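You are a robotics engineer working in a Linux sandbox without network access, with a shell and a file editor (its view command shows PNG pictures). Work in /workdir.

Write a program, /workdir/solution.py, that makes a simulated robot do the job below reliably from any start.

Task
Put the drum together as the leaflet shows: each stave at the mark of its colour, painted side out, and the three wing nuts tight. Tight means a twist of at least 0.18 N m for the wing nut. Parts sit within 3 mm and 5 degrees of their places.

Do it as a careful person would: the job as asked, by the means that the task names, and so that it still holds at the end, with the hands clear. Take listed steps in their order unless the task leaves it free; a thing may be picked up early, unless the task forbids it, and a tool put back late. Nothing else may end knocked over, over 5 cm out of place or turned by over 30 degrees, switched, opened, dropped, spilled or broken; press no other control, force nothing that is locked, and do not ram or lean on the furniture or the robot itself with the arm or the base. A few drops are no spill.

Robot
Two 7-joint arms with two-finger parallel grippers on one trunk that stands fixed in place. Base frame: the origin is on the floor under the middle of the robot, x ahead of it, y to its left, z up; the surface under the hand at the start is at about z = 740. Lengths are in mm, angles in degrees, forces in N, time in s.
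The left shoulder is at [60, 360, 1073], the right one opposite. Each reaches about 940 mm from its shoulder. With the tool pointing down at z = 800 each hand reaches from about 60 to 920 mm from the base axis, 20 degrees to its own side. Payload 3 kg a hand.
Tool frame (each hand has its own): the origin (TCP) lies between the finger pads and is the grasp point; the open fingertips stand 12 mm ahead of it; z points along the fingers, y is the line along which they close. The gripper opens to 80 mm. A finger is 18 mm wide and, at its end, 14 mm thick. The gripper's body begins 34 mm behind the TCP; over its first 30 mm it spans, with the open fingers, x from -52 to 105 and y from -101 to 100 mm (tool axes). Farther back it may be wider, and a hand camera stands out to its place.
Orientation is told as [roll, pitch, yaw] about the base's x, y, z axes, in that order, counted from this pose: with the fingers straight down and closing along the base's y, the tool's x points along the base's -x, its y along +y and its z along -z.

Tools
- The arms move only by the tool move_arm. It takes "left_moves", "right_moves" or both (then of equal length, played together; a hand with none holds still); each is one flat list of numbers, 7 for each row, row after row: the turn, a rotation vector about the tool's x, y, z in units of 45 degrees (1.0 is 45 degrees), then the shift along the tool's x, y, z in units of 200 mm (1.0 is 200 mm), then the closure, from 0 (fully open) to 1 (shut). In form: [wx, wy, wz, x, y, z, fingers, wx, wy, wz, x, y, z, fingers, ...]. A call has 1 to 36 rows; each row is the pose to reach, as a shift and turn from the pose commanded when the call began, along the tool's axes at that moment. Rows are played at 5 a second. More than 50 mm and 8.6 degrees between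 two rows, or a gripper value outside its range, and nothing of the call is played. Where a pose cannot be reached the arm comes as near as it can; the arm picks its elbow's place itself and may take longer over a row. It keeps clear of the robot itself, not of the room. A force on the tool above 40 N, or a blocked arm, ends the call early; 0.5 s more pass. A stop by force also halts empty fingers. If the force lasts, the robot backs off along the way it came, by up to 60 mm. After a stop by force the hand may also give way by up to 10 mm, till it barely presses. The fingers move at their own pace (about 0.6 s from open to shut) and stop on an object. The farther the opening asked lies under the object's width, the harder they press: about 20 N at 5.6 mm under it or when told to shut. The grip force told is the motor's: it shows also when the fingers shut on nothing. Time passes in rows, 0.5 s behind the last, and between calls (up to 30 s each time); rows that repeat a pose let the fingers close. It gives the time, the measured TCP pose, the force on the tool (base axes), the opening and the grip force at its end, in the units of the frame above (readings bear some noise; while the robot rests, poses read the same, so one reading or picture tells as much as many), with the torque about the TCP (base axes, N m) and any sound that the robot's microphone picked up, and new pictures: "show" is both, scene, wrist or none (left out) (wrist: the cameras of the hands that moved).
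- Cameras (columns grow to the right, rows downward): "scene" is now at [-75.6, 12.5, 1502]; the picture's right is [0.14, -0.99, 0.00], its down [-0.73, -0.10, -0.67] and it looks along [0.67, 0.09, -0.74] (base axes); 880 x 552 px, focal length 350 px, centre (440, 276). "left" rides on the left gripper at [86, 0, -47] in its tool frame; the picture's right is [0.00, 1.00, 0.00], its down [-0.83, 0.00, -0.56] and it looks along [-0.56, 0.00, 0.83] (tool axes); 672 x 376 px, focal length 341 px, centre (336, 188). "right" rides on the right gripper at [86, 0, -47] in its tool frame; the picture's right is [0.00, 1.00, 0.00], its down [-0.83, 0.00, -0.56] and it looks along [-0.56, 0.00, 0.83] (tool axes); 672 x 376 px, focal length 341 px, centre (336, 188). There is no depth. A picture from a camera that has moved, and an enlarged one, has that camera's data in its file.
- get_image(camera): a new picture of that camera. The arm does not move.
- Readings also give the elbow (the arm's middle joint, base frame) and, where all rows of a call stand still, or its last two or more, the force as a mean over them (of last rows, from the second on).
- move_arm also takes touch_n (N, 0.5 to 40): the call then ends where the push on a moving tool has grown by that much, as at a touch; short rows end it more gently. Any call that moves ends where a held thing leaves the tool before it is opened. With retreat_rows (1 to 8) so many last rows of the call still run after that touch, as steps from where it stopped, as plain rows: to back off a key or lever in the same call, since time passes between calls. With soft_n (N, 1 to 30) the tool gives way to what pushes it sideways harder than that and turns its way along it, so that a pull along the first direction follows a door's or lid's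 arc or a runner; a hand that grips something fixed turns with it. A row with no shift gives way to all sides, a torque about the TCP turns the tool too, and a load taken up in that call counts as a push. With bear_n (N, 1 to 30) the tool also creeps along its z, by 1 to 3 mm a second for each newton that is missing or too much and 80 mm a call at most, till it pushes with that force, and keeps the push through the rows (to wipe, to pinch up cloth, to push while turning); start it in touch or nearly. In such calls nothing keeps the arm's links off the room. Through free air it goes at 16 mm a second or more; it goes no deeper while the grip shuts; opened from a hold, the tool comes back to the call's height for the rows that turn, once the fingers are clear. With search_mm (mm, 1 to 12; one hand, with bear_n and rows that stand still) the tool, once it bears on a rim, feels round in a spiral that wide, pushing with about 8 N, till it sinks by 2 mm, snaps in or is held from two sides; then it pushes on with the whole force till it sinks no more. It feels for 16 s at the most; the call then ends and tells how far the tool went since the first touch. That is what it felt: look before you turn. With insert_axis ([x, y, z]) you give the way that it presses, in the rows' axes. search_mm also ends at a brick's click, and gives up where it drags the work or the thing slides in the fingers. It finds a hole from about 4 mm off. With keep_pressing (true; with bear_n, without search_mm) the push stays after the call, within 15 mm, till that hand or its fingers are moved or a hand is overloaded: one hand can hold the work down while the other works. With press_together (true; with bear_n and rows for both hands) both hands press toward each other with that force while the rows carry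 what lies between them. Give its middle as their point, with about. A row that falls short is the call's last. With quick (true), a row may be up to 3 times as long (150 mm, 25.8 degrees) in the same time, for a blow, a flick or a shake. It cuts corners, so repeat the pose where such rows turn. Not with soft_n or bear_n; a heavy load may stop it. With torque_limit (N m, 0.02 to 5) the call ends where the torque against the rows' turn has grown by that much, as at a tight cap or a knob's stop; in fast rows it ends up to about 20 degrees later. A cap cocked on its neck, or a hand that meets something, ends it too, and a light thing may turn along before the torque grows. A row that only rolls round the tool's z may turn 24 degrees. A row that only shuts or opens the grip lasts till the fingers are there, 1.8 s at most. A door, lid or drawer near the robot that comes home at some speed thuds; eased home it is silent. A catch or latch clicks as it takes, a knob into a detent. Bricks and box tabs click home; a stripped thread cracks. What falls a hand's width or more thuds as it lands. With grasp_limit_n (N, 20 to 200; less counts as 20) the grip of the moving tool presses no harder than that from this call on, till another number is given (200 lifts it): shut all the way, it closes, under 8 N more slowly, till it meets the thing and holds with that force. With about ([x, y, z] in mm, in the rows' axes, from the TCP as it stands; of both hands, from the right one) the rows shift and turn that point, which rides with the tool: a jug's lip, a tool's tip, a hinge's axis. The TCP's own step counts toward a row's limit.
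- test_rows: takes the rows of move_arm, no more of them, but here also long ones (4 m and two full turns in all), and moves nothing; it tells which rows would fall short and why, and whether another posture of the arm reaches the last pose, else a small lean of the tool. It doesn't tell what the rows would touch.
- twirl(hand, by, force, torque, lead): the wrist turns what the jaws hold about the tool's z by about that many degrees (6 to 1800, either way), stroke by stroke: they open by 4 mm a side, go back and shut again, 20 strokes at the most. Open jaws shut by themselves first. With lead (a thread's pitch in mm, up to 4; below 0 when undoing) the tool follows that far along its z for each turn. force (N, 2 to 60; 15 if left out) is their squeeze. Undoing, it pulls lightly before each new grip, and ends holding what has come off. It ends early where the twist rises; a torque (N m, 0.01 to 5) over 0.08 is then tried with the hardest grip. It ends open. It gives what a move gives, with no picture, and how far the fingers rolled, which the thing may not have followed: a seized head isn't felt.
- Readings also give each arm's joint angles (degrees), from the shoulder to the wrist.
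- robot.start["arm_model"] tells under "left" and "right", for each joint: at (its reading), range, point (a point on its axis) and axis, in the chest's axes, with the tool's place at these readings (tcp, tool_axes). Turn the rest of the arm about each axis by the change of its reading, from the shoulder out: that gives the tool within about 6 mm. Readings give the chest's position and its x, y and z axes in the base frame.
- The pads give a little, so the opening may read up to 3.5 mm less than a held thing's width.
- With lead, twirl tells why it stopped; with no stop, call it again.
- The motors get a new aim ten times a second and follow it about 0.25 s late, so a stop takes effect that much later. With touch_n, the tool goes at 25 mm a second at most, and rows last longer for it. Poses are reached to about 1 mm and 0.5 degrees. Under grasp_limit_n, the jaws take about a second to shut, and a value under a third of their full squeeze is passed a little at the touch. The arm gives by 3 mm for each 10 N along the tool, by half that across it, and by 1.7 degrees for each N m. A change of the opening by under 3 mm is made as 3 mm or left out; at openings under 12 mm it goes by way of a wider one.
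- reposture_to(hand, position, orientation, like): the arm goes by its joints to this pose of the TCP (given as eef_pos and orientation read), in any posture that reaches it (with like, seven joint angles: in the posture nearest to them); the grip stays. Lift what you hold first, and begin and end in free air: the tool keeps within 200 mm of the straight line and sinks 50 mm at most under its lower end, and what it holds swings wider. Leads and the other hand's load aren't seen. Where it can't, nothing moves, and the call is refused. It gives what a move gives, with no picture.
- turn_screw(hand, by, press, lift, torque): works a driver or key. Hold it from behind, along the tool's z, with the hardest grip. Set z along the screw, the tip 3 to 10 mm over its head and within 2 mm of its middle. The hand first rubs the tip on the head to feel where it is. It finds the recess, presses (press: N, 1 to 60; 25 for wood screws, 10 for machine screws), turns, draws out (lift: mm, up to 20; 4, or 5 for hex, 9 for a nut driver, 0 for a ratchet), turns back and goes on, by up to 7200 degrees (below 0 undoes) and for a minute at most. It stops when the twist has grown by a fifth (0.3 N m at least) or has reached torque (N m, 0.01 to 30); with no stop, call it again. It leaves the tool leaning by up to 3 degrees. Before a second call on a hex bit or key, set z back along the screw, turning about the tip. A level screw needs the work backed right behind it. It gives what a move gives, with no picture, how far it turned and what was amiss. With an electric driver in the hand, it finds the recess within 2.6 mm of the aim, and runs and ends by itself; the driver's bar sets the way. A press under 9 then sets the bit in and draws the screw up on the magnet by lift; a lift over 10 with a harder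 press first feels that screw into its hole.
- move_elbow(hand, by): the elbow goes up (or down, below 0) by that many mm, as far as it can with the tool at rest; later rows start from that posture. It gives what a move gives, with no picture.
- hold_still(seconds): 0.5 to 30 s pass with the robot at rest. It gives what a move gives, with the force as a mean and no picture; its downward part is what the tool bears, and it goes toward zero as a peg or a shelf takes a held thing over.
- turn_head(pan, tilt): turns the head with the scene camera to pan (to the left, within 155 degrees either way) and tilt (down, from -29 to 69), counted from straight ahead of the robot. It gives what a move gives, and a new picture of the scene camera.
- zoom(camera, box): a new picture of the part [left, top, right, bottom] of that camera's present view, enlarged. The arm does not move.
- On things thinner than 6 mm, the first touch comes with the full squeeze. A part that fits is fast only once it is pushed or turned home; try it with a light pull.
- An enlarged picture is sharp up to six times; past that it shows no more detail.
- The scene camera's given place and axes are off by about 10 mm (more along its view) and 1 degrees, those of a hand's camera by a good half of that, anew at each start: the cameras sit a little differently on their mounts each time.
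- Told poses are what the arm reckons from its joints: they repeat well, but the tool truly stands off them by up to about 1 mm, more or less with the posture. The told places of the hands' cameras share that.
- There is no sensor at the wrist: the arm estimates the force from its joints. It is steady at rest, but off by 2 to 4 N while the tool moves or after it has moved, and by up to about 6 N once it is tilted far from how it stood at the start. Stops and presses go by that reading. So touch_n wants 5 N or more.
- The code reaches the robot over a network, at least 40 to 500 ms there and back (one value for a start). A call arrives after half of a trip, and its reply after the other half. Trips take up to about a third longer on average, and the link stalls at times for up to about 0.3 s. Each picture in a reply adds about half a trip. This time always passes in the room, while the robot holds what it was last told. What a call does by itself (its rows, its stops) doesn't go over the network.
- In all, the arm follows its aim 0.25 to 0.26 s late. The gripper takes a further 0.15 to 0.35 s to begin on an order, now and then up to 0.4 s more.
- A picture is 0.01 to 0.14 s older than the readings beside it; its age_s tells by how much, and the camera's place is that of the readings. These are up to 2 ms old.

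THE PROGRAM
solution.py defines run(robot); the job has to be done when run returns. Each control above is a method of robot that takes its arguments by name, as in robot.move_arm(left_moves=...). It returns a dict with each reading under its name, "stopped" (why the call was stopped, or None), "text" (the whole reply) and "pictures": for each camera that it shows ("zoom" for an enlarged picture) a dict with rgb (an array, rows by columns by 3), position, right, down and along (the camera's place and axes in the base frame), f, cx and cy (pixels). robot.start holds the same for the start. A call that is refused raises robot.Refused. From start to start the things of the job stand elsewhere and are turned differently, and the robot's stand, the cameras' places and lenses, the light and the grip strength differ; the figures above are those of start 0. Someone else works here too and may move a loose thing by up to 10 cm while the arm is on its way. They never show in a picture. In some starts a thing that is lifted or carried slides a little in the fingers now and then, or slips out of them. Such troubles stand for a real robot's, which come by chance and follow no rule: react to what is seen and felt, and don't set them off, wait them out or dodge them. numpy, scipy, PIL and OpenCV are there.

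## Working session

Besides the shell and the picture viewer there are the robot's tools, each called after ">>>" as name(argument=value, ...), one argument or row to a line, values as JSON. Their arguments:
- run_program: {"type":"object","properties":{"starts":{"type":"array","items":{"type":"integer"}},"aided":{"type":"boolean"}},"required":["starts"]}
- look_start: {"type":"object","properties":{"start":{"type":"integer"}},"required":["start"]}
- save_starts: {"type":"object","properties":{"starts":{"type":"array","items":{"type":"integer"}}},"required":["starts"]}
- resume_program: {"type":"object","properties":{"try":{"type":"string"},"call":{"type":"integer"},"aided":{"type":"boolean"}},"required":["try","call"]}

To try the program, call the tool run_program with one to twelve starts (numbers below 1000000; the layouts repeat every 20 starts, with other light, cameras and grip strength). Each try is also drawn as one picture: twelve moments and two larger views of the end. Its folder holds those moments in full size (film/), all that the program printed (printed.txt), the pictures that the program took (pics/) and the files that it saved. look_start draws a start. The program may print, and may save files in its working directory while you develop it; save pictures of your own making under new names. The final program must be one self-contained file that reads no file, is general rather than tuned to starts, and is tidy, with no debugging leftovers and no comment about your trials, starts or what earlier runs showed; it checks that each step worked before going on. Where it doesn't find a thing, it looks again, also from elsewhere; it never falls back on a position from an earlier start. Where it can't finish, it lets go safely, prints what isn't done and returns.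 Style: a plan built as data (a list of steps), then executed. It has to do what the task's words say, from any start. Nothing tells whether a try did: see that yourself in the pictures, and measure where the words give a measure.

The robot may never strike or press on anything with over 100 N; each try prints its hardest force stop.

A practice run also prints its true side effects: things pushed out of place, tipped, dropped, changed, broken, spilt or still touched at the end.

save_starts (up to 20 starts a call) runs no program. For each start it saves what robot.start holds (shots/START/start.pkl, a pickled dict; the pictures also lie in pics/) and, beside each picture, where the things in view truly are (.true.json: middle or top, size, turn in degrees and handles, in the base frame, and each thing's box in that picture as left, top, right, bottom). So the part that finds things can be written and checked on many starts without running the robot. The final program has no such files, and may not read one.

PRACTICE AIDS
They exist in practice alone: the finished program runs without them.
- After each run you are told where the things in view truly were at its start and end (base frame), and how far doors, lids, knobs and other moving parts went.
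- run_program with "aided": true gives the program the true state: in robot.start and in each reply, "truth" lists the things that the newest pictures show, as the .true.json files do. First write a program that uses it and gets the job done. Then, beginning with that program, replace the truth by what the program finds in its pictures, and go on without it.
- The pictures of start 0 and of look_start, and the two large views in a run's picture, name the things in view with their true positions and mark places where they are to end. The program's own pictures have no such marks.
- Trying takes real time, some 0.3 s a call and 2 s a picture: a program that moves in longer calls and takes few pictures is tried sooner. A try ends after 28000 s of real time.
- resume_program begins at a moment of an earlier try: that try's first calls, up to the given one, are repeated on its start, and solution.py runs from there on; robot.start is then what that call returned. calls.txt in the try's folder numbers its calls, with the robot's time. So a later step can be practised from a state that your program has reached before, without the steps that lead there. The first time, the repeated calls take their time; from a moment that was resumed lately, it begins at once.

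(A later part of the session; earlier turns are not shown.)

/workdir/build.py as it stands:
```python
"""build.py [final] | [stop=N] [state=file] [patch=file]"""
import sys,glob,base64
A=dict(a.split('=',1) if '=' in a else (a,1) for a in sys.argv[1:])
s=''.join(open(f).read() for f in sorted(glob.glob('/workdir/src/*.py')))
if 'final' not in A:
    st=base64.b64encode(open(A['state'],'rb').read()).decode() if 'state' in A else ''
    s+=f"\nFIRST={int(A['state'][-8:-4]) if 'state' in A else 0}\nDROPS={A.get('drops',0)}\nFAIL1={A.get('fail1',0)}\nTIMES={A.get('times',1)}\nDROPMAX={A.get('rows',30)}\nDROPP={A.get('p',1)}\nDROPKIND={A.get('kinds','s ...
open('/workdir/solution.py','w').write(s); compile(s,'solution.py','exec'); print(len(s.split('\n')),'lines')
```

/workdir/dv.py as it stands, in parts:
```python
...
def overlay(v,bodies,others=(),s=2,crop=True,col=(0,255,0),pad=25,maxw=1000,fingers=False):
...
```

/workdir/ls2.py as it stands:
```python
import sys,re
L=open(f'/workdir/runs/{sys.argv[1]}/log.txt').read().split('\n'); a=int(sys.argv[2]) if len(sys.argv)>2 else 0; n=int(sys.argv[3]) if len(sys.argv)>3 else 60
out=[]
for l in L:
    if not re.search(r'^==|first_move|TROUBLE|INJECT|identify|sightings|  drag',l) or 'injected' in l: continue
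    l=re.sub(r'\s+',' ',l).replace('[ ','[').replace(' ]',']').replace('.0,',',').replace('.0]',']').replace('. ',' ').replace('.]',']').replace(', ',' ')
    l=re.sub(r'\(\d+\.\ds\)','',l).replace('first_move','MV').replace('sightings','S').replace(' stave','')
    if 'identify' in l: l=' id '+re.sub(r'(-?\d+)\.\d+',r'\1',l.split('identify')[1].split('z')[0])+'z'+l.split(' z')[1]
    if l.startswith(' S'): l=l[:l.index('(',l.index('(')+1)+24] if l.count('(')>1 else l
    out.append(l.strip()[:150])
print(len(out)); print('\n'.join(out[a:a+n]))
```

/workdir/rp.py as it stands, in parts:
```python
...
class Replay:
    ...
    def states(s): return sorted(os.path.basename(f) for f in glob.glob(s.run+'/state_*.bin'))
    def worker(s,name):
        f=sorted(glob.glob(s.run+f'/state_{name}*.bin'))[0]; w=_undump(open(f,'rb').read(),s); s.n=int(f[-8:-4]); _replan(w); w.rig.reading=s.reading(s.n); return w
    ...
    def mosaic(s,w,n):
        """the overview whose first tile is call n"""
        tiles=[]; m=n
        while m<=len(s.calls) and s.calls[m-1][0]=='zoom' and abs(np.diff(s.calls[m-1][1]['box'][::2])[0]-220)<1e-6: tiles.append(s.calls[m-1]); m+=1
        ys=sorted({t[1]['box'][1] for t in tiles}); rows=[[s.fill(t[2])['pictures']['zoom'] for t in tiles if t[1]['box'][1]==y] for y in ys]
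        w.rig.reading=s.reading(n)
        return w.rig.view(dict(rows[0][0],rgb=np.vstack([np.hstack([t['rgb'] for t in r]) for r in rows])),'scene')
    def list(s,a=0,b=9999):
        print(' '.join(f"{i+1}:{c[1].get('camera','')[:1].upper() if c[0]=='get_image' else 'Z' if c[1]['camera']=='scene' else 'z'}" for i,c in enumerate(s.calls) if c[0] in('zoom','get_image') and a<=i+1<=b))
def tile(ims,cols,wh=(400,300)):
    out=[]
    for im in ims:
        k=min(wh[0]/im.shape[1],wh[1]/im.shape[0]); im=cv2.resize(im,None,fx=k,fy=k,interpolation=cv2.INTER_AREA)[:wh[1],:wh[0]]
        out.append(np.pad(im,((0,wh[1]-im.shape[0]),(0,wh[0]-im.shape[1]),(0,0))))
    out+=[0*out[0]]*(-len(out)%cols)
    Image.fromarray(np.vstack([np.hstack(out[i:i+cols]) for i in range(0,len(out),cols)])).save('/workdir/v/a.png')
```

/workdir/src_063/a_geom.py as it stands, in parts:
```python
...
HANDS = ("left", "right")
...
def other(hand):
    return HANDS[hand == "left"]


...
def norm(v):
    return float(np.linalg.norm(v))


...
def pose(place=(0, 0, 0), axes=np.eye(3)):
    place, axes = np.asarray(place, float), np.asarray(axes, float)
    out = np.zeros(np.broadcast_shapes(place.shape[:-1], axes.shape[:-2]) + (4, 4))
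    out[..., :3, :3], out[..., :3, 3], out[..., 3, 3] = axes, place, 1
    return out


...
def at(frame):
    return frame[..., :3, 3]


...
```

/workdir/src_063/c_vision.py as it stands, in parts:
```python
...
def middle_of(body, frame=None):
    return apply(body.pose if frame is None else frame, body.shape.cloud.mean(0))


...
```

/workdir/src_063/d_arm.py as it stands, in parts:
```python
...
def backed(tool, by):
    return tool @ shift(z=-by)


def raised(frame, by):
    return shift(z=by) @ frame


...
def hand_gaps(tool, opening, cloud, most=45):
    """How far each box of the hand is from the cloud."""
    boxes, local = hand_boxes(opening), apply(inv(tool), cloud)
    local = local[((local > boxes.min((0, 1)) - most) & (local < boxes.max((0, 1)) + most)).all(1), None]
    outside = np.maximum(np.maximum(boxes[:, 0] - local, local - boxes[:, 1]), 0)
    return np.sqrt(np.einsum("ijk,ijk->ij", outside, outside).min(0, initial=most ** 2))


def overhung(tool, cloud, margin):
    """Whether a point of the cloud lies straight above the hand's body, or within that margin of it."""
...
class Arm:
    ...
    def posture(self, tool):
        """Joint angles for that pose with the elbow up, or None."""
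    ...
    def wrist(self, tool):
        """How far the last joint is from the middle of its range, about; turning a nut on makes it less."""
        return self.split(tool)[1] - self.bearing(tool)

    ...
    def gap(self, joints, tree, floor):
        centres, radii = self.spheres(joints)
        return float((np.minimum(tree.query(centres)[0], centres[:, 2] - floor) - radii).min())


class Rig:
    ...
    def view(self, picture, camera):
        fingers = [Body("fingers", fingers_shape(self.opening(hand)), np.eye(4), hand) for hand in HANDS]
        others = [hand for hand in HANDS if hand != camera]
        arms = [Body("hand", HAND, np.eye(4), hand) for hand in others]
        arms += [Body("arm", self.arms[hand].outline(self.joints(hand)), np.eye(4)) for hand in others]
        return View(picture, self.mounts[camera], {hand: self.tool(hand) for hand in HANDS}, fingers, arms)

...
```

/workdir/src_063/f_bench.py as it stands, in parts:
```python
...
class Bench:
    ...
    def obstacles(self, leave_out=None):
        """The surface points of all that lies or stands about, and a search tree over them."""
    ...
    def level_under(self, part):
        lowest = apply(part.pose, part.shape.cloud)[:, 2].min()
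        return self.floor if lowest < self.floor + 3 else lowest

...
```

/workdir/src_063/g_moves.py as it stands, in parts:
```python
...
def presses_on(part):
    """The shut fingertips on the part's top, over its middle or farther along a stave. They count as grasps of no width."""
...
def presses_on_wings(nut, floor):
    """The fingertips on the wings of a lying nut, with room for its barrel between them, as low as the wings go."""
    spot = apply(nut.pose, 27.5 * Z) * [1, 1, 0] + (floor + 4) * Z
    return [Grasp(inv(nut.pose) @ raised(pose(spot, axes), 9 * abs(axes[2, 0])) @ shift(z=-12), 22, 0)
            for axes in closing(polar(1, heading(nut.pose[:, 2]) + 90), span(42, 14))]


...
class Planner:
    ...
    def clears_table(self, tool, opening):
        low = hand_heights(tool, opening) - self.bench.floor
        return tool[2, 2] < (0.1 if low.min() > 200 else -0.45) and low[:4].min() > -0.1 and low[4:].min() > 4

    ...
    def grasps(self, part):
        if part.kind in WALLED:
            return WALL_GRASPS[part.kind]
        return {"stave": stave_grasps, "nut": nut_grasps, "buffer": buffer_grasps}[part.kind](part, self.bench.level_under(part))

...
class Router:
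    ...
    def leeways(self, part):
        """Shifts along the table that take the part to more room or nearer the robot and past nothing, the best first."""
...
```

```bash
cd /workdir && cat src/h_work.py
```

```text
# ---------------------------------------------------------------- the work

FULL_TWIST, DRAG = 0.55, 1.5
NUT_SEAT, NUT_START = 191.0, 196.0
OVER_NUT = pose(15.5 * Z, FINGERS_DOWN)
ANY_WAY = span(180, 15)[1:]


class Step:
    """One line of the plan: an action of the worker's, and for a part its seat, a pose in the base's frame.

    entry is how far above the seat the part first meets what takes it, above how far it is held to be
    aimed, and short how far it may be let go. turns are the turns about its axis that leave it
    the same, and lean is how far the tool may lean meanwhile.
    """

    def __init__(self, action, kind, seat=None, entry=0.0, above=50.0, short=0.0, turns=(0,), lean=20.0, colour=None):
        self.action, self.kind, self.colour = action, kind, colour
        self.seat, self.entry, self.above, self.short, self.turns, self.lean = seat, entry, above, short, turns, lean
        self.part, self.done = None, False

    @property
    def name(self):
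        return f"{self.colour} {self.kind}" if self.colour else self.kind

    def fits(self, part, base):
        """Whether the part is in this step's seat. A nut may be anywhere on its thread; a stave that is down is in its slot."""
        local = inv(base.pose @ self.seat) @ part.pose
        off = middle_of(part, local) - part.shape.cloud.mean(0)
        if self.kind == "nut":
            off[2] -= np.clip(off[2], NUT_SEAT - NUT_START, 0)
        if self.kind == "stave":
            off[0] -= np.clip(off[0], -6, 6)
        upright = abs(local[2, 2]) if self.kind == "buffer" else local[2, 2]
        turned = min(abs(wrap(heading(local[:, 0]) - a)) for a in self.turns)
        return part.name == self.name and norm(off) < 3.5 and upright > 0.995 and turned < 12


def make_plan(marks):
    """The leaflet's steps, in its order. marks are the colours at the base's nine slots."""
    rods = [polar(ROD_RADIUS, 120 * k) for k in range(3)]
    return [
        *(Step("place", "stave", slot, entry=TENON, above=154, lean=42, colour=colour)
          for colour in COLOURS for slot, mark in zip(BASE_SLOTS, marks) if mark == colour),
        Step("place", "ring", shift(z=SEAT_HEIGHTS["ring"]), entry=6.4, above=34, turns=ANY_WAY),
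        Step("place", "head", shift(z=SEAT_HEIGHTS["head"]), entry=7, above=34, turns=ANY_WAY),
        Step("place", "hoop", shift(z=SEAT_HEIGHTS["hoop"]), entry=24, above=50, short=6, turns=(0, 120, 240)),
        *(Step("place", "buffer", pose(rod + 179 * Z), entry=21, above=46, turns=ANY_WAY, lean=28) for rod in rods),
        *(Step("place", "nut", pose(rod + NUT_START * Z), entry=4, above=30, turns=ANY_WAY, lean=3) for rod in rods),
        Step("run_down", "running down of the nuts"),
        Step("tighten", "tightening of the nuts"),
    ]


class Worker:
    def __init__(self, robot):
        self.rig = Rig(robot)
        self.bench = Bench(self.rig)
        self.planner = Planner(self.rig, self.bench)
        self.router = Router(self.planner)
        self.plan, self.origin, self.idle = [], None, {hand: [] for hand in HANDS}

    # ---- looking

    def prepare(self):
        """Makes the plan. Where the things are not found, it looks again with the head turned."""
        rig, (pan, tilt) = self.rig, self.rig.reading["head pan, tilt"]
        for aside in 0, -9, 9, -4:
            with reported():
                if aside:
                    rig.turn_head(pan + aside, tilt)
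                for hand in HANDS:
                    self.planner.retire(hand)
                self.explore()
                self.plan = make_plan(self.bench.marks)
                return
            self.bench.forget()

    def explore(self):
        """Finds the base, sets the three cameras right on it and finds the parts."""
        rig, bench = self.rig, self.bench
        wide, overview = rig.look_wide(), bench.overview()
        if find_base(overview, bench.base) < SHOWS["base"]:
            raise Trouble("the base is not in sight")
        seen_base = bench.base.pose
        bench.base.pose = level(raised(seen_base, TABLE - seen_base[2, 3]))
        for hand in "right", "left":
            self.planner.call_up(hand)
            target, views = at(bench.base.pose) + BASE_HEIGHT * Z, []
            for yaw, aside, opening in (-45, -90, 80), (-20, 110, 30), (45, 90, 55), (20, -110, 15):
                axes = downward(heading(target - rig.arms[hand].points[0]) + yaw)
                rig.move(hand, pose(target - axes @ apply(CAMERA, [aside, 0, 345]), axes), opening=opening)
                views.append(rig.look(hand))
            bench.calibrate(hand, views)
        self.examine([overview], bench.take_stock(wide, overview, seen_base))

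    def look_round(self, spot, yaws, radius=None):
        """Pictures of a spot from those sides, by the nearer hand. With a radius, they are enlarged to show that much of it."""
        rig, views = self.rig, []
        hand = min(HANDS, key=lambda h: norm(rig.arms[h].points[0] - spot))
        self.planner.call_up(hand)
        for yaw in yaws:
            axes = downward(heading(spot - rig.arms[hand].points[0]) + yaw * rig.arms[hand].side)
            tool = pose(spot - axes @ apply(CAMERA, (self.bench.floor + 350 - spot[2]) * Z), axes)
            with contextlib.suppress(Trouble):
                self.planner.travel(hand, self.planner.drawn_in(rig.arms[hand], tool), 80)
                views.append(rig.look_at(spot + polar(radius, span(180, 30)), hand) if radius else rig.look(hand))
        return views

    def examine(self, views, doubtful, most=4):
        """Takes a close look at what may be missing parts in these views."""
        bench, looked = self.bench, []
        for quality, probe in doubtful:
            middle = middle_of(probe)
            if bench.missing(probe.kind) and bench.credible(probe, quality + WORTH_A_LOOK[probe.kind], probe.pose) \
                    and len(looked) < most and all(norm(middle - spot) > 25 for spot in looked):
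                looked.append(middle)
                close = self.look_round(middle, (-120, -25, 70), np.ptp(probe.shape.cloud, axis=0).max() / 2 + 40)
                bench.confirm(close + views[:1 + 2 * (probe.kind == "stave")], probe)

    def survey(self):
        """Looks at all things anew, seeks those that are not where they were, and notes which steps still hold."""
        for _ in range(3):
            self.clear_hands()
            views = self.find_loose()
            self.take_score()
            if not self.bench.review_drum(views):
                return
            self.take_score()

    def find_loose(self):
        """Finds the base, the rack and all loose parts again. Returns the views of the drum."""
        bench = self.bench
        overview = bench.overview()
        bench.track_base(overview)
        bench.track_rack(overview)
        for part in bench.parts:
            part.known &= part.kind != "stave" or part.placed or bench.in_rack(part)
        of_drum = None
        for spot in bench.places_to_look():
            views = [overview] + self.look_round(np.r_[spot, bench.floor + 40], (-65, 65))
            bench.review(views, [p for p in bench.parts if not p.placed])
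            self.examine(views, bench.find_missing(views, spot + [[-240], [240]]))
            of_drum = of_drum or views
        return of_drum

    def take_score(self):
        """Notes which parts are in their seats, and so which steps are done."""
        bench = self.bench
        for step in self.plan:
            if step.action == "place" and not (step.part and step.part.covered):
                step.part = next((p for p in bench.bodies if step.fits(p, bench.base)), None)
                step.done = step.part is not None
                if step.done and step.kind == "stave":
                    step.part.pose = bench.base.pose @ step.seat
        for part in bench.parts:
            part.placed = any(step.part is part for step in self.plan)
        self.note_covered()

    def sight(self, hand, part, hemmed=False):
        """Measures the base and the held part in one pair of pictures. Among its like, the part is left to the hand's camera."""
        rig, bench = self.rig, self.bench
        load = apply(rig.where(part), part.shape.cloud)
        close, scene = rig.look(hand), rig.look_at(np.concatenate([bench.drum_outline(), load]))
        bench.track_base(scene, close)
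        if hemmed:
            bench.refine_held([close], part)
        else:
            bench.track_held([close, scene], part)

    # ---- taking and leaving

    def pick(self, move):
        """Takes the part. Tells whether it was where the move was planned for."""
        rig, bench, planner = self.rig, self.bench, self.planner
        hand, part, planned = move.hand, move.part, move.part.pose
        planner.tried.append(planned @ move.grasp.tool)
        planner.call_up(hand)
        planner.travel(hand, backed(planned @ move.grasp.tool, 38), move.grasp.opening)
        bench.relocate(rig.look(hand), part)
        if displacement(part, planned) > 7:
            return False
        grasp = min(planner.grasps(part), key=move.grasp.unlikeness)
        tool = part.pose @ grasp.tool
        if norm(turn_of(inv(rig.tool(hand)) @ tool)) > 10:
            return False
        rig.move(hand, backed(tool, 26))
        if rig.feel_way(hand, raised(tool, 2 * grasp.flush), 4) > 2.5:
            rig.move(hand, backed(tool, 38))
            raise Trouble(f"something is in the way of the fingers at the {part.name}")
        if grasp.flush:
            rig.feel_way(hand, raised(tool, -4), 1, 5)
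        width = rig.set_fingers(hand, 0)
        if not (3 < width < grasp.opening - 3 if grasp.rough else abs(width - grasp.width) < 3):
            rig.set_fingers(hand, grasp.opening)
            rig.move(hand, backed(tool, 38))
            raise Trouble(f"the fingers missed the {part.name}")
        self.origin, racked = part.pose, bench.in_rack(part)
        self.take(hand, part, grasp)
        for goal in pose(planner.way_out(part)) @ rig.tool(hand):
            if rig.feel_way(hand, goal, 5, 14) > 8:
                rig.feel_way(hand, tool)
                self.let_go(hand, grasp.opening)
                raise Trouble(f"the {part.name} does not come away")
        if not racked:
            planner.leave_edge(hand)
        return True

    def drag(self, move):
        """Presses the fingertips on the part, and draws it over the table if its goal lies elsewhere."""
        rig, hand, tool = self.rig, move.hand, move.part.pose @ move.grasp.tool
        self.planner.tried.append(tool)
        self.planner.call_up(hand)
        self.planner.travel(hand, raised(tool, 25), move.grasp.opening)
        if rig.feel_way(hand, raised(tool, -6), 2, 6) < 14 and displacement(move.part, move.goal) > 1:
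            rig.feel_way(hand, raised(move.goal @ inv(move.part.pose), -2.5) @ rig.tool(hand), 5, 22)
            move.part.pose = pose((at(rig.tool(hand)) - at(tool)) * [1, 1, 0]) @ move.part.pose
        rig.move(hand, raised(rig.tool(hand), 25), step=8)
        move.part.known = False

    def take(self, hand, part, grasp):
        self.rig.take(hand, part)
        part.pose = shift(y=-(part.pose @ grasp.tool)[1, 3]) @ part.pose

    def let_go(self, hand, opening):
        self.rig.release(hand)
        self.rig.set_fingers(hand, opening)
        self.rig.move(hand, backed(self.rig.tool(hand), 38), step=12)

    def put_down(self, hand, part, goal, opening):
        rig = self.rig
        self.planner.travel(hand, raised(goal @ inv(part.pose), 25))
        self.bench.track_held([rig.look(hand)], part)
        rig.feel_way(hand, raised(goal @ inv(part.pose), 7), 4)
        rig.feel_way(hand, raised(goal @ inv(part.pose), -3), 1, 5)
        rig.move(hand, raised(rig.tool(hand), 1))
        self.let_go(hand, opening)
        part.pose = self.router.settled(part, goal)

    def clear_hands(self):
        """Puts back what the hands hold, and parks them."""
        for hand, part in self.rig.held.items():
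            if part:
                grasp = Grasp(inv(part.pose), min(self.rig.opening(hand) + 14, 80), self.rig.opening(hand))
                probe = Body(part.kind, part.shape, self.rig.where(part))
                move = self.router.racking(part, hand, grasp) or next(self.router.stagings(probe, [(0, hand, grasp)]), None)
                try:
                    self.put_down(hand, part, move.goal if move else self.origin, grasp.opening)
                except Trouble:
                    if part.hand:
                        self.rig.feel_way(hand, raised(self.rig.tool(hand), -300), 5)
                        self.let_go(hand, grasp.opening)
                    part.known = False
        for hand in sorted(HANDS, key=lambda h: -self.rig.tool(h)[2, 3]):
            try:
                self.planner.park(hand)
            except Trouble:
                self.rig.unwind(hand)
                self.planner.retire(hand)

    def hand_over(self, giver, part, grasp):
        rig, bench, taker = self.rig, self.bench, other(giver)
        self.planner.travel(giver, self.router.meeting(giver, part, inv(part.pose)) @ inv(part.pose))
        bench.track_held([rig.look(giver), rig.look_at(apply(rig.where(part), part.shape.cloud))], part)
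        rig.move(taker, backed(rig.where(part) @ grasp.tool, 150), opening=grasp.opening)
        for back in 50, 30:
            rig.move(taker, backed(rig.where(part) @ grasp.tool, back))
            bench.track_held([rig.look(taker)], part)
        tool = rig.where(part) @ grasp.tool
        rig.move(taker, backed(tool, 24))
        if rig.feel_way(taker, tool, 4, 9) > 4 or abs(rig.set_fingers(taker, 0) - grasp.width) > 3:
            rig.set_fingers(taker, grasp.opening)
            rig.move(taker, backed(tool, 150))
            raise Trouble(f"the {taker} hand missed the {part.name}")
        rig.release(giver)
        self.take(taker, part, grasp)
        rig.set_fingers(giver, rig.opening(giver) + 20)
        rig.move(giver, backed(rig.tool(giver), 120), step=15)
        self.planner.park(giver)

    # ---- the steps

    def insert(self, hand, part, step, seat):
        """Brings the held part over its seat and lowers it in, trying round about where it meets an edge."""
        rig, bench = self.rig, self.bench
        outward = seat[:3, 1] * 6 if step.kind == "stave" else np.zeros(3)

        def aim(rise, aside=np.zeros(3)):
            return raised(bench.base.pose @ pose(aside) @ seat @ inv(part.pose), rise)

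        for _ in range(3):
            self.planner.travel(hand, aim(step.above, outward))
            self.sight(hand, part)
            if norm((at(aim(step.above, outward)) - at(rig.tool(hand)))[:2]) < 12:
                break
        points = part.shape.cloud[abs(part.shape.cloud[:, 2] - part.shape.cloud[:, 2].min()) < 1]
        for nudge in [(0, 0), (0, 0), *polar(0.9, [0, 180, 90, 270])[:, :2], *polar(1.7, span(180, 45)[1:])[:, :2]]:
            rig.move(hand, aim(step.above - 8, outward))
            if rig.feel_way(hand, aim(step.entry + 9, outward), 5) > 4 or rig.reading["stopped"]:
                raise Trouble(f"the {part.name} met something on its way down")
            self.sight(hand, part, step.kind == "stave")
            aside = seat[:3, :2] @ nudge
            rig.settle(hand, aim(step.entry + 3, aside), apply(part.pose, points))
            rig.feel_way(hand, raised(rig.tool(hand), -7), 1)
            proud = (rig.tool(hand) - aim(0))[2, 3]
            if proud < step.entry - 2:
                rig.feel_way(hand, raised(rig.tool(hand), -proud - 4), 2, 9)
                proud = (rig.tool(hand) - aim(0))[2, 3]
            if proud < step.short + 2.9:
                return
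            rig.move(hand, raised(rig.tool(hand), step.entry + 8 - proud), aim(step.entry + 9, outward), step=6)
            rig.move(hand, aim(step.above, outward), step=15)
            self.sight(hand, part)
        raise Trouble(f"the {part.name} does not go in")

    def place(self, step):
        """Brings a part for the step one move nearer to its seat."""
        bench, move = self.bench, self.router.first_move(step)
        hand, part, grasp, seat = move.hand, move.part, move.grasp, inv(bench.base.pose) @ move.goal
        if not grasp.width:
            self.drag(move)
            self.survey()
            return
        disturbs = bench.on_base(part)
        if not self.pick(move):
            return
        if not move.seats:
            self.put_down(hand, part, move.goal, grasp.opening)
            if disturbs or (part.kind == "stave" and (grasp.rough or displacement(part, move.goal) > 5)):
                self.survey()
            return
        if move.second:
            self.hand_over(hand, part, move.second)
            hand, grasp = other(hand), move.second
        self.insert(hand, part, step, seat)
        if step.kind == "nut":
            self.start_nut(hand, part, seat)
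        else:
            self.let_go(hand, grasp.width + 10)
            part.pose = bench.base.pose @ seat
        step.part, step.done, part.placed = part, True, True
        self.check_seat(hand, part)
        self.note_covered()

    def note_covered(self):
        """A part is out of sight once one of another kind lies on it."""
        for k, step in enumerate(self.plan):
            if step.part:
                step.part.covered = any(later.part and later.kind != step.kind for later in self.plan[k:])

    def check_seat(self, hand, part):
        close = self.rig.look(hand)
        if part.kind == "nut" or not self.bench.seated([close], part):
            self.bench.track_base(self.rig.look_at(self.bench.drum_outline()), close)
            if not self.bench.seated([close], part):
                part.known = part.kind != "stave"
                raise Trouble(f"the {part.name} does not sit right")

    # ---- the nuts

    def start_nut(self, hand, nut, seat):
        """Turns the nut, which sits on the rod's tip, onto the thread and leaves it."""
        turned, _ = self.rig.roll(hand, 250, 12, bear_n=5)
        self.rig.release(hand)
        nut.pose = pose(at(self.bench.base.pose @ seat) - PITCH * turned / 360 * Z, level(nut.pose)[:3, :3])
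        self.rig.set_fingers(hand, WINGS_OPEN)
        self.leave_nut(hand, nut)

    def grip_barrel(self, hand, nut):
        """Takes the nut by its barrel, with the wings between the fingers, which drive them where the barrel slips.

        Returns how far the wrist can turn from there.
        """
        rig, arm = self.rig, self.rig.arms[hand]
        tool = min(nut.pose @ spin(Z, [68, 248]) @ OVER_NUT, key=lambda t: abs(arm.wrist(t) - 55))
        if abs(arm.wrist(tool) - arm.wrist(rig.tool(hand))) > 10:
            rig.roll(hand, arm.wrist(rig.tool(hand)) - arm.wrist(tool), 22)
        rig.move(hand, tool)
        if not 13 < rig.set_fingers(hand, 0) < 30:
            rig.set_fingers(hand, WINGS_OPEN)
            raise Trouble("the fingers missed a nut's barrel")
        return 150 + arm.wrist(tool)

    def stroke(self, hand, nut, by, each):
        """Turns the gripped nut on. Tells whether the twist stopped the hand."""
        turned, stopped = self.rig.roll(hand, by, each, torque_limit=FULL_TWIST)
        sinks = np.clip(nut.pose[2, 3] - self.bench.floor - NUT_SEAT, 0, PITCH * turned / 360)
        nut.pose = raised(nut.pose, -sinks) @ spin(Z, -turned)
        return stopped

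    def slack(self, nut):
        """How far the nut can be turned before it may meet its buffer."""
        return 360 * (nut.pose[2, 3] - self.bench.floor - NUT_SEAT - 0.3) / PITCH

    def pull_tight(self, hand, nut):
        """Turns the nut bit by bit till the wrist bears the full twist or the whole drum turns along.

        The drum takes well over the twist that is asked to be turned on the table. Returns the nut's own turn, or None.
        """
        rig, bench = self.rig, self.bench
        turned, room, unseen, drag, twists = 0, 0, 0, 0, [0.2, 0.2]
        while drag < DRAG and min(twists[-3:]) < FULL_TWIST and turned < 1200:
            if room < 20:
                rig.set_fingers(hand, WINGS_OPEN)
                self.idle[hand].append(rig.moment(hand)[2])
                room = self.grip_barrel(hand, nut)
                bench.track_drag(hand, nut, unseen)
                unseen = 0
            by = np.interp(max(twists[-2:]), [0.1, 0.2, 0.35], [20, 10, 5])
            stopped = self.stroke(hand, nut, by, 4)
            twists.append(max(rig.moment(hand)[2] - np.median(self.idle[hand]), 0.2 * stopped))
            turned, room, unseen = turned + by, room - by, unseen + by
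            if max(twists[-2:]) > 0.1:
                drag, unseen = bench.track_drag(hand, nut, unseen), 0
        rig.set_fingers(hand, WINGS_OPEN)
        return turned - drag if turned < 1200 else None

    def reach_nut(self, nut):
        """Brings the open fingers of the handier hand round the wings of a nut on its rod. Returns that hand."""
        rig, planner = self.rig, self.planner
        ways = [(planner.strain(hand, tool, WINGS_OPEN, nut) + planner.parked(hand), hand, tool)
                for hand in HANDS for tool in nut.pose @ spin(Z, [0, 180]) @ OVER_NUT]
        _, hand, tool = min(ways, key=lambda w: w[0])
        grasp = inv(nut.pose) @ tool
        planner.call_up(hand)
        planner.travel(hand, backed(tool, 42), WINGS_OPEN)
        self.idle[hand].append(rig.moment(hand)[2])
        self.check_seat(hand, nut)
        rig.move(hand, backed(nut.pose @ grasp, 28))
        if rig.feel_way(hand, nut.pose @ grasp, 4) > 3:
            raise Trouble("something is in the way of the fingers at a nut")
        return hand

    def leave_nut(self, hand, nut):
        """Lifts the open fingers off, and turns the hand so that its camera faces the wings."""
        rig, wrist = self.rig, self.rig.arms[hand].wrist
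        tools = [t for t in nut.pose @ spin(Z, [0, 180]) @ OVER_NUT if abs(wrist(t)) < 150]
        tool = min(tools, key=lambda t: abs(wrist(t) - wrist(rig.tool(hand))))
        rig.move(hand, backed(rig.tool(hand), 20), backed(tool, 42))
        self.idle[hand].append(rig.moment(hand)[2])

    def nuts(self):
        return [step.part for step in self.plan if step.kind == "nut"]

    def run_down(self, step):
        """Turns each nut down till it nearly meets its buffer, so that the hoop stays level."""
        for nut in reversed(self.nuts()):
            if self.slack(nut) > 30:
                hand, stopped = self.reach_nut(nut), False
                while self.slack(nut) > 30 and not stopped:
                    stopped = self.stroke(hand, nut, min(self.slack(nut), self.grip_barrel(hand, nut)), 20)
                    self.rig.set_fingers(hand, WINGS_OPEN)
                    self.bench.track_drag(hand, nut, 8)
                self.leave_nut(hand, nut)
        step.done = True

    def tighten(self, step):
        """Goes round the nuts till one has been pulled tight and the other two are found tight after it."""
        firm = 0
        for nut in self.nuts() * 4:
            hand = self.reach_nut(nut)
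            turned = self.pull_tight(hand, nut)
            self.leave_nut(hand, nut)
            firm = 0 if turned is None else firm + 1 if turned < 60 else 1
            if firm == 3:
                step.done = True
                return
        raise Trouble("the nuts do not get tight")

    # ---- the whole job

    def do(self, step):
        for _ in range(8):
            getattr(self, step.action)(step)
            if step.done:
                return
        raise Trouble(f"the {step.name} does not get to its place")

    def carry_out(self):
        """Works through the plan. After a trouble it looks anew, till that has been in vain too often."""
        furthest = in_vain = 0
        for attempt in range(20):
            with reported():
                if attempt or self.bench.missing():
                    self.survey()
                for step in self.plan:
                    if not step.done:
                        self.do(step)
                return
            done = sum(step.done for step in self.plan)
            furthest, in_vain = max(furthest, done), 1 if done > furthest else in_vain + 1
            if in_vain > 5:
                return


def run(robot):
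    worker = Worker(robot)
    worker.prepare()
    if not worker.plan:
        print("Nothing is done: the parts of the drum were not found.")
        return
    worker.carry_out()
    with reported():
        worker.clear_hands()
    undone = [step.name for step in worker.plan if not step.done]
    print("Not done: " + ", ".join(undone) if undone else "The drum is put together.")
```

```bash
cd /workdir && cat rp.py | head -90; python ls2.py runs/063_start158 | tail -30 | cut -c1-200; ls runs/063_start158 | tail -12
```

```text
"""offline replay: from rp import *; R=Replay(run); w=R.worker(step) ..."""
OFFLINE=True; STOP=99; STATE=''; PATCH=''
exec(open('/workdir/dv.py').read())
exec(open('/workdir/hooks.py').read())
import zlib
class End(Exception): pass
class Replay:
    class Refused(Exception): pass
    def __init__(s,run):
        s.run=run if run.startswith('/') else '/workdir/runs/'+run; s.calls=[]
        with open(s.run+'/calls.pkl','rb') as f:
            s._start=pickle.load(f)
            while True:
                try: s.calls.append(pickle.load(f))
                except Exception: break
        s.files=sorted(glob.glob(s.run+'/pics/*.png')); s.crc={}; s.n=0; s.i=0
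        c=s.run+'/crc.pkl'
        if os.path.exists(c): s.crc=pickle.load(open(c,'rb'))
        else:
            for f in s.files: s.crc[zlib.crc32(np.ascontiguousarray(np.array(Image.open(f).convert('RGB'))).tobytes())]=f
            pickle.dump(s.crc,open(c,'wb'))
        s.start=s.fill(s._start); s.n=s._start.get('first',0); s.calls=[('none',{},s._start)]*s.n+s.calls
    def fill(s,o):
        if isinstance(o,dict): return {k:((np.array(Image.open(s.crc[v[1]]).convert('RGB')) if v[1] in s.crc else np.zeros((552,880,3),np.uint8)) if k=='rgb' else s.fill(v)) for k,v in o.items()}
        return o
    def __getattr__(s,name):
        if name.startswith('_'): raise AttributeError(name)
        def call(**k):
            if s.n>=len(s.calls): raise End('no more calls')
            nm,kk,r=s.calls[s.n]
            if nm!=name: raise End(f'call {s.n+1} differs: {nm} vs {name}')
            s.n+=1
            if isinstance(r,str): raise s.Refused(r)
            return s.fill(r)
        return call
    def states(s): return sorted(os.path.basename(f) for f in glob.glob(s.run+'/state_*.bin'))
    def worker(s,name):
        f=sorted(glob.glob(s.run+f'/state_{name}*.bin'))[0]; w=_undump(open(f,'rb').read(),s); s.n=int(f[-8:-4]); _replan(w); w.rig.reading=s.reading(s.n); return w
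    def reading(s,n):
        while n>0 and (isinstance(s.calls[n-1][2],str) or 'left_eef_pos' not in s.calls[n-1][2]): n-=1
        return s.calls[n-1][2] if n else s.start
    def view(s,w,n):
        """the picture of call n, with the worker's mounts"""
        nm,k,r=s.calls[n-1]; w.rig.reading=s.reading(n); r=s.fill(r); cam=list(r['pictures'])[0]
        return w.rig.view(r['pictures'][cam],k['camera'] if cam=='zoom' else cam)
    def mosaic(s,w,n):
        """the overview whose first tile is call n"""
        tiles=[]; m=n
        while m<=len(s.calls) and s.calls[m-1][0]=='zoom' and abs(np.diff(s.calls[m-1][1]['box'][::2])[0]-220)<1e-6: tiles.append(s.calls[m-1]); m+=1
        ys=sorted({t[1]['box'][1] for t in tiles}); rows=[[s.fill(t[2])['pictures']['zoom'] for t in tiles if t[1]['box'][1]==y] for y in ys]
        w.rig.reading=s.reading(n)
        return w.rig.view(dict(rows[0][0],rgb=np.vstack([np.hstack([t['rgb'] for t in r]) for r in rows])),'scene')
    def list(s,a=0,b=9999):
        print(' '.join(f"{i+1}:{c[1].get('camera','')[:1].upper() if c[0]=='get_image' else 'Z' if c[1]['camera']=='scene' else 'z'}" for i,c in enumerate(s.calls) if c[0] in('zoom','get_image') and a<=i+1<=b))
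def tile(ims,cols,wh=(400,300)):
    out=[]
    for im in ims:
        k=min(wh[0]/im.shape[1],wh[1]/im.shape[0]); im=cv2.resize(im,None,fx=k,fy=k,interpolation=cv2.INTER_AREA)[:wh[1],:wh[0]]
        out.append(np.pad(im,((0,wh[1]-im.shape[0]),(0,wh[0]-im.shape[1]),(0,0))))
    out+=[0*out[0]]*(-len(out)%cols)
    Image.fromarray(np.vstack([np.hstack(out[i:i+cols]) for i in range(0,len(out),cols)])).save('/workdir/v/a.png')
state_99_0145.bin
state_99_0167.bin
state_99_0501.bin
state_99_0518.bin
state_99_0567.bin
state_99_0640.bin
state_99_0679.bin
state_99_0768.bin
state_99_0780.bin
state_99_0789.bin
state_99_0801.bin
state_99_0810.binTraceback (most recent call last):
  File "/workdir/ls2.py", line 2, in <module>
    L=open(f'/workdir/runs/{sys.argv[1]}/log.txt').read().split('\n'); a=int(sys.argv[2]) if len(sys.argv)>2 else 0; n=int(sys.argv[3]) if len(sys.argv)>3 else 60
      ~~~~^^^^^^^^^^^^^^^^^^^^^^^^^^^^^^^^^^^^^^^^
FileNotFoundError: [Errno 2] No such file or directory: '/workdir/runs/runs/063_start158/log.txt'
```

```bash
cd /workdir && python build.py && cat > t80.py <<'E'
from rp import *
R=Replay('063_start158'); print([s for s in R.states() if s>'state_16'])
R.list(740,830)
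w=R.worker('17_0768')
for p in w.bench.parts:
    if not p.placed: print(p.name,p.known,np.round(middle_of(p)),np.round(p.pose[:3,2],2),np.round(p.pose[:3,1],2))
print(np.round(w.bench.base.pose,2))
E
python t80.py; cat src/b_shapes.py
```

```text
2806 lines
['state_16_0725.bin', 'state_17_0768.bin', 'state_17_0780.bin', 'state_17_0789.bin', 'state_17_0801.bin', 'state_17_0810.bin', 'state_17_0822.bin', 'state_99_0057.bin', 'state_99_0091.bin', 'state_99_0119.bin', 'state_99_0145.bin', 'state_99_0167.bin', 'state_99_0501.bin', 'state_99_0518.bin', 'state_99_0567.bin', 'state_99_0640.bin', 'state_99_0679.bin', 'state_99_0768.bin', 'state_99_0780.bin', 'state_99_0789.bin', 'state_99_0801.bin', 'state_99_0810.bin']
744:R 746:R 752:R 753:Z 756:R 757:Z 767:R 768:Z 773:Z 774:Z 775:Z 776:Z 778:L 780:L 782:Z 783:Z 784:Z 785:Z 787:L 789:L 794:Z 795:Z 796:Z 797:Z 799:L 801:L 803:Z 804:Z 805:Z 806:Z 808:L 810:L 815:Z 816:Z 817:Z 818:Z 820:L 822:L
nut True [605.  14. 750.] [0.55 0.82 0.16] [-0.77  0.43  0.48]
[[  1.    -0.     0.   630.31]
 [  0.     1.     0.   105.26]
 [ -0.    -0.     1.   739.86]
 [  0.     0.     0.     1.  ]]
# ---------------------------------------------------------------- shapes


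class Shape:
    """Edges to look for, convex solids that hide what is behind them, and points on the surface.

    An edge sample holds its point, its direction and the normals of the two faces that meet there.
    A smooth one shows only as an outline.
    """

    def __init__(self, edges=(), smooth=(), solids=(), cloud=()):
        self.edges = np.reshape(edges, (-1, 4, 3))
        self.smooth = np.array(smooth, bool)
        self.solids = list(solids)
        self.cloud = np.reshape(cloud, (-1, 3))

    def __add__(self, other):
        return Shape(np.concatenate([self.edges, other.edges]), np.concatenate([self.smooth, other.smooth]),
                     self.solids + other.solids, np.concatenate([self.cloud, other.cloud]))

    def moved(self, frame):
        edges = self.edges @ frame[:3, :3].T
        edges[:, 0] += at(frame)
        return Shape(edges, self.smooth, [s @ inv(frame) for s in self.solids], apply(frame, self.cloud))

    def around(self, count):
        return sum((self.moved(spin(Z, 360 * k / count)) for k in range(count)), Shape())

    def only(self, keep):
        return Shape(self.edges[keep], self.smooth[keep], self.solids, self.cloud)

    def where(self, test):
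        return self.only(test(*self.edges[:, 0].T))

    def unseen(self):
        return Shape(solids=self.solids, cloud=self.cloud)


def line(a, b, first, second, step, smooth=False):
    a, b = np.asarray(a, float), np.asarray(b, float)
    n = max(1, int(round(norm(b - a) / step)))
    points = a + (b - a) * (np.arange(n)[:, None] + 0.5) / n
    return Shape(np.stack(np.broadcast_arrays(points, unit(b - a), first, second), 1), [smooth] * n)


def prism(corners, low, high, step=4.0, hollow=False):
    """An upright prism over a convex outline that runs anticlockwise, or a hole of that form."""
    a = np.column_stack([np.asarray(corners, float)[:, :2], np.zeros(len(corners))])
    b = np.roll(a, -1, 0)
    normals = unit(np.cross(b - a, Z)) * (-1 if hollow else 1)
    shape = Shape()
    for p, q, n, before in zip(a, b, normals, np.roll(normals, 1, 0)):
        shape += line(p + high * Z, q + high * Z, Z, n, step) + line(p + low * Z, q + low * Z, -Z, n, step)
        shape += line(p + low * Z, p + high * Z, before, n, max(step, (high - low) / 24), angle(before, n) < 20)
    if not hollow:
        sides = np.column_stack([normals, -(normals * a).sum(1)])
        shape.solids = [np.vstack([sides, [0, 0, 1, -high], [0, 0, -1, low]])]
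        rim = np.concatenate([np.linspace(p, q, int(norm(q - p) / 8) + 1, endpoint=False) for p, q in zip(a, b)])
        rim = rim[np.unique(np.round(rim / 4), axis=0, return_index=True)[1]]
        shape.cloud = np.concatenate([rim + z * Z for z in np.linspace(low, high, int((high - low) / 8) + 2)])
    return shape


def box(xs, ys, zs, step=4.0):
    (x0, x1), (y0, y1) = sorted(xs), sorted(ys)
    return prism([(x0, y0), (x1, y0), (x1, y1), (x0, y1)], *zs, step=step)


def cylinder(r, low, high, step=4.0, hollow=False):
    n = int(np.clip(2.4 * r, 24, 120))
    return prism(polar(r / np.cos(np.pi / n), np.arange(n) * 360 / n), low, high, step, hollow)


def tube(inner, outer, low, high, step=4.0):
    shape = cylinder(outer, low, high, step) + cylinder(inner, low, high, step, hollow=True)
    radii = np.array([1.01 * inner, outer, outer, 1.01 * inner])
    sectors = prism(polar(radii, [-7.5, -7.5, 7.5, 7.5]), low, high).unseen().around(24)
    shape.solids = sectors.solids
    shape.cloud = np.concatenate([shape.cloud, shape.cloud * [inner / outer, inner / outer, 1]])
    return shape


def drawn(points, step=3.0):
    """A line drawn on a level face."""
    return sum((line(a, b, Z, Z, step) for a, b in zip(points[:-1], points[1:])), Shape())


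BASE_HEIGHT, SLOT_RADIUS, ROD_RADIUS, ROD_HEIGHT = 26.4, 64.0, 99.0, 200.0
COLOURS = ("red", "white", "blue")
STAVE_LENGTH, TENON, PITCH = 120.0, 12.0, 1.0
THREAD = cylinder(3, -30, -0.9, 1.2).where(lambda x, y, z: z > -29.9)
RACK_HEIGHT, LEAFLET_LEAN = 20.0, 30.0
RACK_SLOTS = pose(grid([-78, 0, 78], [-46, 0, 46], RACK_HEIGHT + STAVE_LENGTH))
BASE_SLOTS = spin(Z, np.arange(-70, 290, 40)) @ shift(0, SLOT_RADIUS, BASE_HEIGHT + STAVE_LENGTH)


def base_shape():
    """Origin on the table under the axis, x toward a rod."""
    top = BASE_HEIGHT
    slot = drawn([[59.9, -12, top], [66.8, -12, top], [66.8, 12, top], [59.9, 12, top], [59.9, -12, top]])
    arc = np.linspace(-16.2, 16.2, 9)
    for inner, outer in (51.5, 58.2), (71.1, 79.2):
        slot += drawn(np.concatenate([polar(inner, arc, top), polar(outer, arc[::-1], top), polar(inner, arc[:1], top)]))
    ear = box((86, 110.8), (-12, 12), (4, 7.8), 2.5).where(lambda x, y, z: (x > 88) & (z > 7.7))
    rod = cylinder(2.7, 12, 170).where(lambda x, y, z: abs(z - 92) < 77) + THREAD.moved(shift(z=ROD_HEIGHT))
    body = cylinder(85, 0, 16).where(lambda x, y, z: z > 15.9) + tube(50, 80, 0, top).unseen()
    body += Shape(cloud=polar(65, span(180, 8), top))
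    return slot.moved(spin(Z, 20)).around(9) + (ear + rod.moved(shift(ROD_RADIUS))).around(3) + body


def stave_shape():
    """Origin in the middle of the top end, z up along it, y out of the painted side."""
    outline = np.vstack([[[-20.9, 58, 0], [20.9, 58, 0]], polar(69, np.linspace(70.2, 109.8, 11))]) - [0, 63.5, 0]
    tenon = box((-11.5, 11.5), (-3.2, 2.8), (-STAVE_LENGTH - TENON, -STAVE_LENGTH), 2.5)
    feet = prism(outline * [0.969, 1, 1], -STAVE_LENGTH, 0, 0.6).where(
        lambda x, y, z: (z < 0.1 - STAVE_LENGTH) & (abs(x) > 20.3) & (y < 1.4))
    return prism(outline, -STAVE_LENGTH, 0, 2.5) + tenon.where(lambda x, y, z: z < -STAVE_LENGTH - 1) + Shape(feet.edges, feet.smooth)


def nut_shape():
    """Origin under the barrel, z along the thread, the wings along y."""
    outline = [(8.4, 2.7), (12, 4), (20, 14), (20, 21), (17, 24), (12, 23), (6, 11)]
    wing = prism(outline, -1.75, 1.75, 1.5).moved(pose(axes=np.column_stack([Y, Z, X])))
    return cylinder(8.5, 0, 11, 1.5) + cylinder(3.3, 0, 11, hollow=True).where(lambda x, y, z: abs(z - 5.5) > 5) \
        + wing.where(lambda x, y, z: (y > 8.7) | (z > 11.2)).around(2)


def hoop_shape():
    """Origin under the middle, x toward an ear."""
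    ear = box((84, 111), (-12.5, 12.5), (13, 16), 2.5).where(lambda x, y, z: (x > 86) & (z > 15.9))
    hole = cylinder(3.8, 13, 16, hollow=True).where(lambda x, y, z: z > 15.9).moved(shift(ROD_RADIUS))
    wall = tube(79.7, 85.1, 0, 16).where(
        lambda x, y, z: (abs(wrap(np.degrees(np.arctan2(y, x)), 120)) > 9) | (np.hypot(x, y) < 82))
    return wall + (ear + hole).around(3)


def skirt(mouth, inner, outer):
    """The low wall under the ring and under the head, which narrows from its mouth upward."""
    return tube(mouth, outer, 0, 7).where(lambda x, y, z: z < 6.9) + cylinder(inner, 0, 7, hollow=True).where(lambda x, y, z: z > 6.9)


def fingers_shape(opening):
    """The fingers in the tool's frame, with the edges that the hand's camera sees of them."""
    y = opening / 2
    finger = line([8.8, y + 1, 9.7], [8.8, y + 13, 9.7], X, X, 1)
    finger += line([8.8, y + 9.05, -6], [8.8, y + 9.05, 8.5], X, X, 0.7) + line([8.8, y + 14.05, -6], [8.8, y + 14.05, 7], X, X, 1)
    finger += box((-8.8, 8.8), (y + 0.5, y + 14), (-7.3, 9.7)).unseen()
    finger += box((-10.5, 10.5), (y + 2, y + 24), (-34, -7.3)).unseen()
    return finger + finger.moved(pose(axes=np.diag([1.0, -1.0, 1.0])))


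BASE, STAVE, NUT, HOOP = base_shape(), stave_shape(), nut_shape(), hoop_shape()
RING = tube(56.6, 78, 7, 21).where(lambda x, y, z: (z > 7.1) | (np.hypot(x, y) < 60)) + skirt(74.5, 71, 78)
HEAD = tube(70.4, 76.5, 8.7, 22) + cylinder(86.3, 7, 8.7).where(lambda x, y, z: z > 7.1) + skirt(81, 79, 86.3) \
    + Shape(cloud=grid(span(48, 12), span(48, 12), 8.7))
BUFFER = cylinder(10, 0, 12, 1.5) + cylinder(3.5, 0, 12, hollow=True).where(lambda x, y, z: abs(z - 6) > 5.9)
RACK = box((-115, 115), (-62, 62), (0, RACK_HEIGHT), 6) + Shape(cloud=grid(span(108, 12), span(48, 12), RACK_HEIGHT))
FULL_RACK = sum(map(STAVE.moved, RACK_SLOTS), RACK.unseen())
LEAFLET = box((0, 2), (-210, 210), (0, 297), 12).where(lambda x, y, z: x < 0.1).moved(shift(z=2) @ spin(Y, LEAFLET_LEAN))
LEAFLET.cloud = apply(spin(Y, LEAFLET_LEAN), grid(0, span(210, 15), np.arange(0, 301, 15)))
```

```bash
cd /workdir && cat > t80.py <<'E'
from rp import *
R=Replay('063_start158')
w=R.worker('17_0780')
nut=[p for p in w.bench.parts if not p.placed][0]
ims=[overlay(R.view(w,c),[nut],pad=70) for c in (778,780)]+[overlay(R.mosaic(w,773),[nut],pad=70)]
tile(ims,3,(500,450))
print(np.round(middle_of(nut)),np.round(nut.pose,2))
pl,ro=w.planner,w.router
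fl=w.bench.level_under(nut); print('floor',fl)
gs=pl.grasps(nut); print(len(gs),'grasps')
cloud,tree=w.bench.obstacles(nut)
def why(hand,tool,opening,part):
    arm,floor=w.rig.arms[hand],w.bench.floor
    twist,stretch=abs(arm.wrist(tool)),max(arm.stretch(tool),arm.stretch(raised(tool,40)))
    if twist>152: return 'twist'
    if stretch>706: return 'stretch'
    if not pl.clears_table(tool,opening): return 'table'
    if norm((at(backed(tool,207))-w.rig.arms[other(hand)].points[0])[:2])<310: return 'shoulder'
    gaps=hand_gaps(tool,opening,cloud)
    if gaps[:4].min()<0.7: return 'fingers'
    if gaps[4:].min()<4: return 'body'
    if hand_gaps(backed(tool,38),opening,cloud,3).min()<2: return 'backed'
    if overhung(tool,cloud,3) or overhung(backed(tool,38),cloud,3): return 'overhung'
    j=arm.posture(tool)
    if j is None: return 'ik'
    if arm.gap(j,tree,floor)<8: return 'arm'
    return 'ok'
from collections import Counter
for name,g in ('grasps',gs),('presses',presses_on(nut)),('wings',presses_on_wings(nut,fl)):
    print(name,len(g),Counter(why(h,nut.pose@x.tool,x.opening,nut) for x in g for h in HANDS))
print(len(ro.leeways(nut)))
E
python t80.py; grep -n "def overhung" -A14 src/*.py | cut -c1-170; grep -n "def hand_gaps" -B22 -A16 src/d_arm.py | cut -c1-170
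```

```text
[605.  14. 750.] [[ -0.32  -0.77   0.55 599.61]
 [  0.38   0.43   0.82   6.12]
 [ -0.87   0.48   0.16 748.71]
 [  0.     0.     0.     1.  ]]
floor 739.5710098803654
54 grasps
grasps 54 Counter({'fingers': 80, 'twist': 16, 'table': 8, 'stretch': 4})
presses 168 Counter({'fingers': 196, 'twist': 51, 'body': 33, 'table': 29, 'stretch': 26, 'overhung': 1})
wings 14 Counter({'fingers': 17, 'twist': 7, 'table': 3, 'stretch': 1})
74
src/d_arm.py:45:def overhung(tool, cloud, margin):
src/d_arm.py-46-    """Whether a point of the cloud lies straight above the hand's body, or within that margin of it."""
src/d_arm.py-47-    outline = apply(tool, HAND.cloud[::9])
src/d_arm.py-48-    near = (cloud > outline.min(0) - margin - 15).all(1) & (cloud[:, :2] < outline[:, :2].max(0) + margin + 15).all(1)
src/d_arm.py-49-    local = apply(inv(tool), cloud[near])
src/d_arm.py-50-    reach = (HAND_BOXES + [[-margin], [margin]] - local[:, None, None]) / (1e-9 - tool[2, :3])
src/d_arm.py-51-    return bool((np.maximum(reach.min(2).max(2), 0) < reach.max(2).min(2)).any())
src/d_arm.py-52-
src/d_arm.py-53-
src/d_arm.py-54-class Arm:
src/d_arm.py-55-    """One arm's kinematics, as far as they are needed to judge reach and room."""
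src/d_arm.py-56-
src/d_arm.py-57-    def __init__(self, hand, start):
src/d_arm.py-58-        model = start["arm_model"][hand]
src/d_arm.py-59-        chest = pose(start["chest position"], np.transpose(start["chest axes"]))
15-    return turn(yaw * Z) @ FINGERS_DOWN
16-
17-
18-def backed(tool, by):
19-    return tool @ shift(z=-by)
20-
21-
22-def raised(frame, by):
23-    return shift(z=by) @ frame
24-
25-
26-def hand_boxes(opening):
27-    y = opening / 2
28-    fingers = np.array([[[-9, y, -8], [9, y + 14.5, 12]], [[-10.5, y, -34], [10.5, y + 26, -8]]])
29-    return np.concatenate([fingers, np.sort(fingers * [1, -1, 1], axis=1), HAND_BOXES])
30-
31-
32-def hand_heights(tool, opening):
33-    """How low each box of the hand reaches; the first four are the fingers."""
34-    return tool[2, 3] + (hand_boxes(opening) * tool[2, :3]).min(1).sum(1)
35-
36-
37:def hand_gaps(tool, opening, cloud, most=45):
38-    """How far each box of the hand is from the cloud."""
39-    boxes, local = hand_boxes(opening), apply(inv(tool), cloud)
40-    local = local[((local > boxes.min((0, 1)) - most) & (local < boxes.max((0, 1)) + most)).all(1), None]
41-    outside = np.maximum(np.maximum(boxes[:, 0] - local, local - boxes[:, 1]), 0)
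42-    return np.sqrt(np.einsum("ijk,ijk->ij", outside, outside).min(0, initial=most ** 2))
43-
44-
45-def overhung(tool, cloud, margin):
46-    """Whether a point of the cloud lies straight above the hand's body, or within that margin of it."""
47-    outline = apply(tool, HAND.cloud[::9])
48-    near = (cloud > outline.min(0) - margin - 15).all(1) & (cloud[:, :2] < outline[:, :2].max(0) + margin + 15).all(1)
49-    local = apply(inv(tool), cloud[near])
50-    reach = (HAND_BOXES + [[-margin], [margin]] - local[:, None, None]) / (1e-9 - tool[2, :3])
51-    return bool((np.maximum(reach.min(2).max(2), 0) < reach.max(2).min(2)).any())
52-
53-
```

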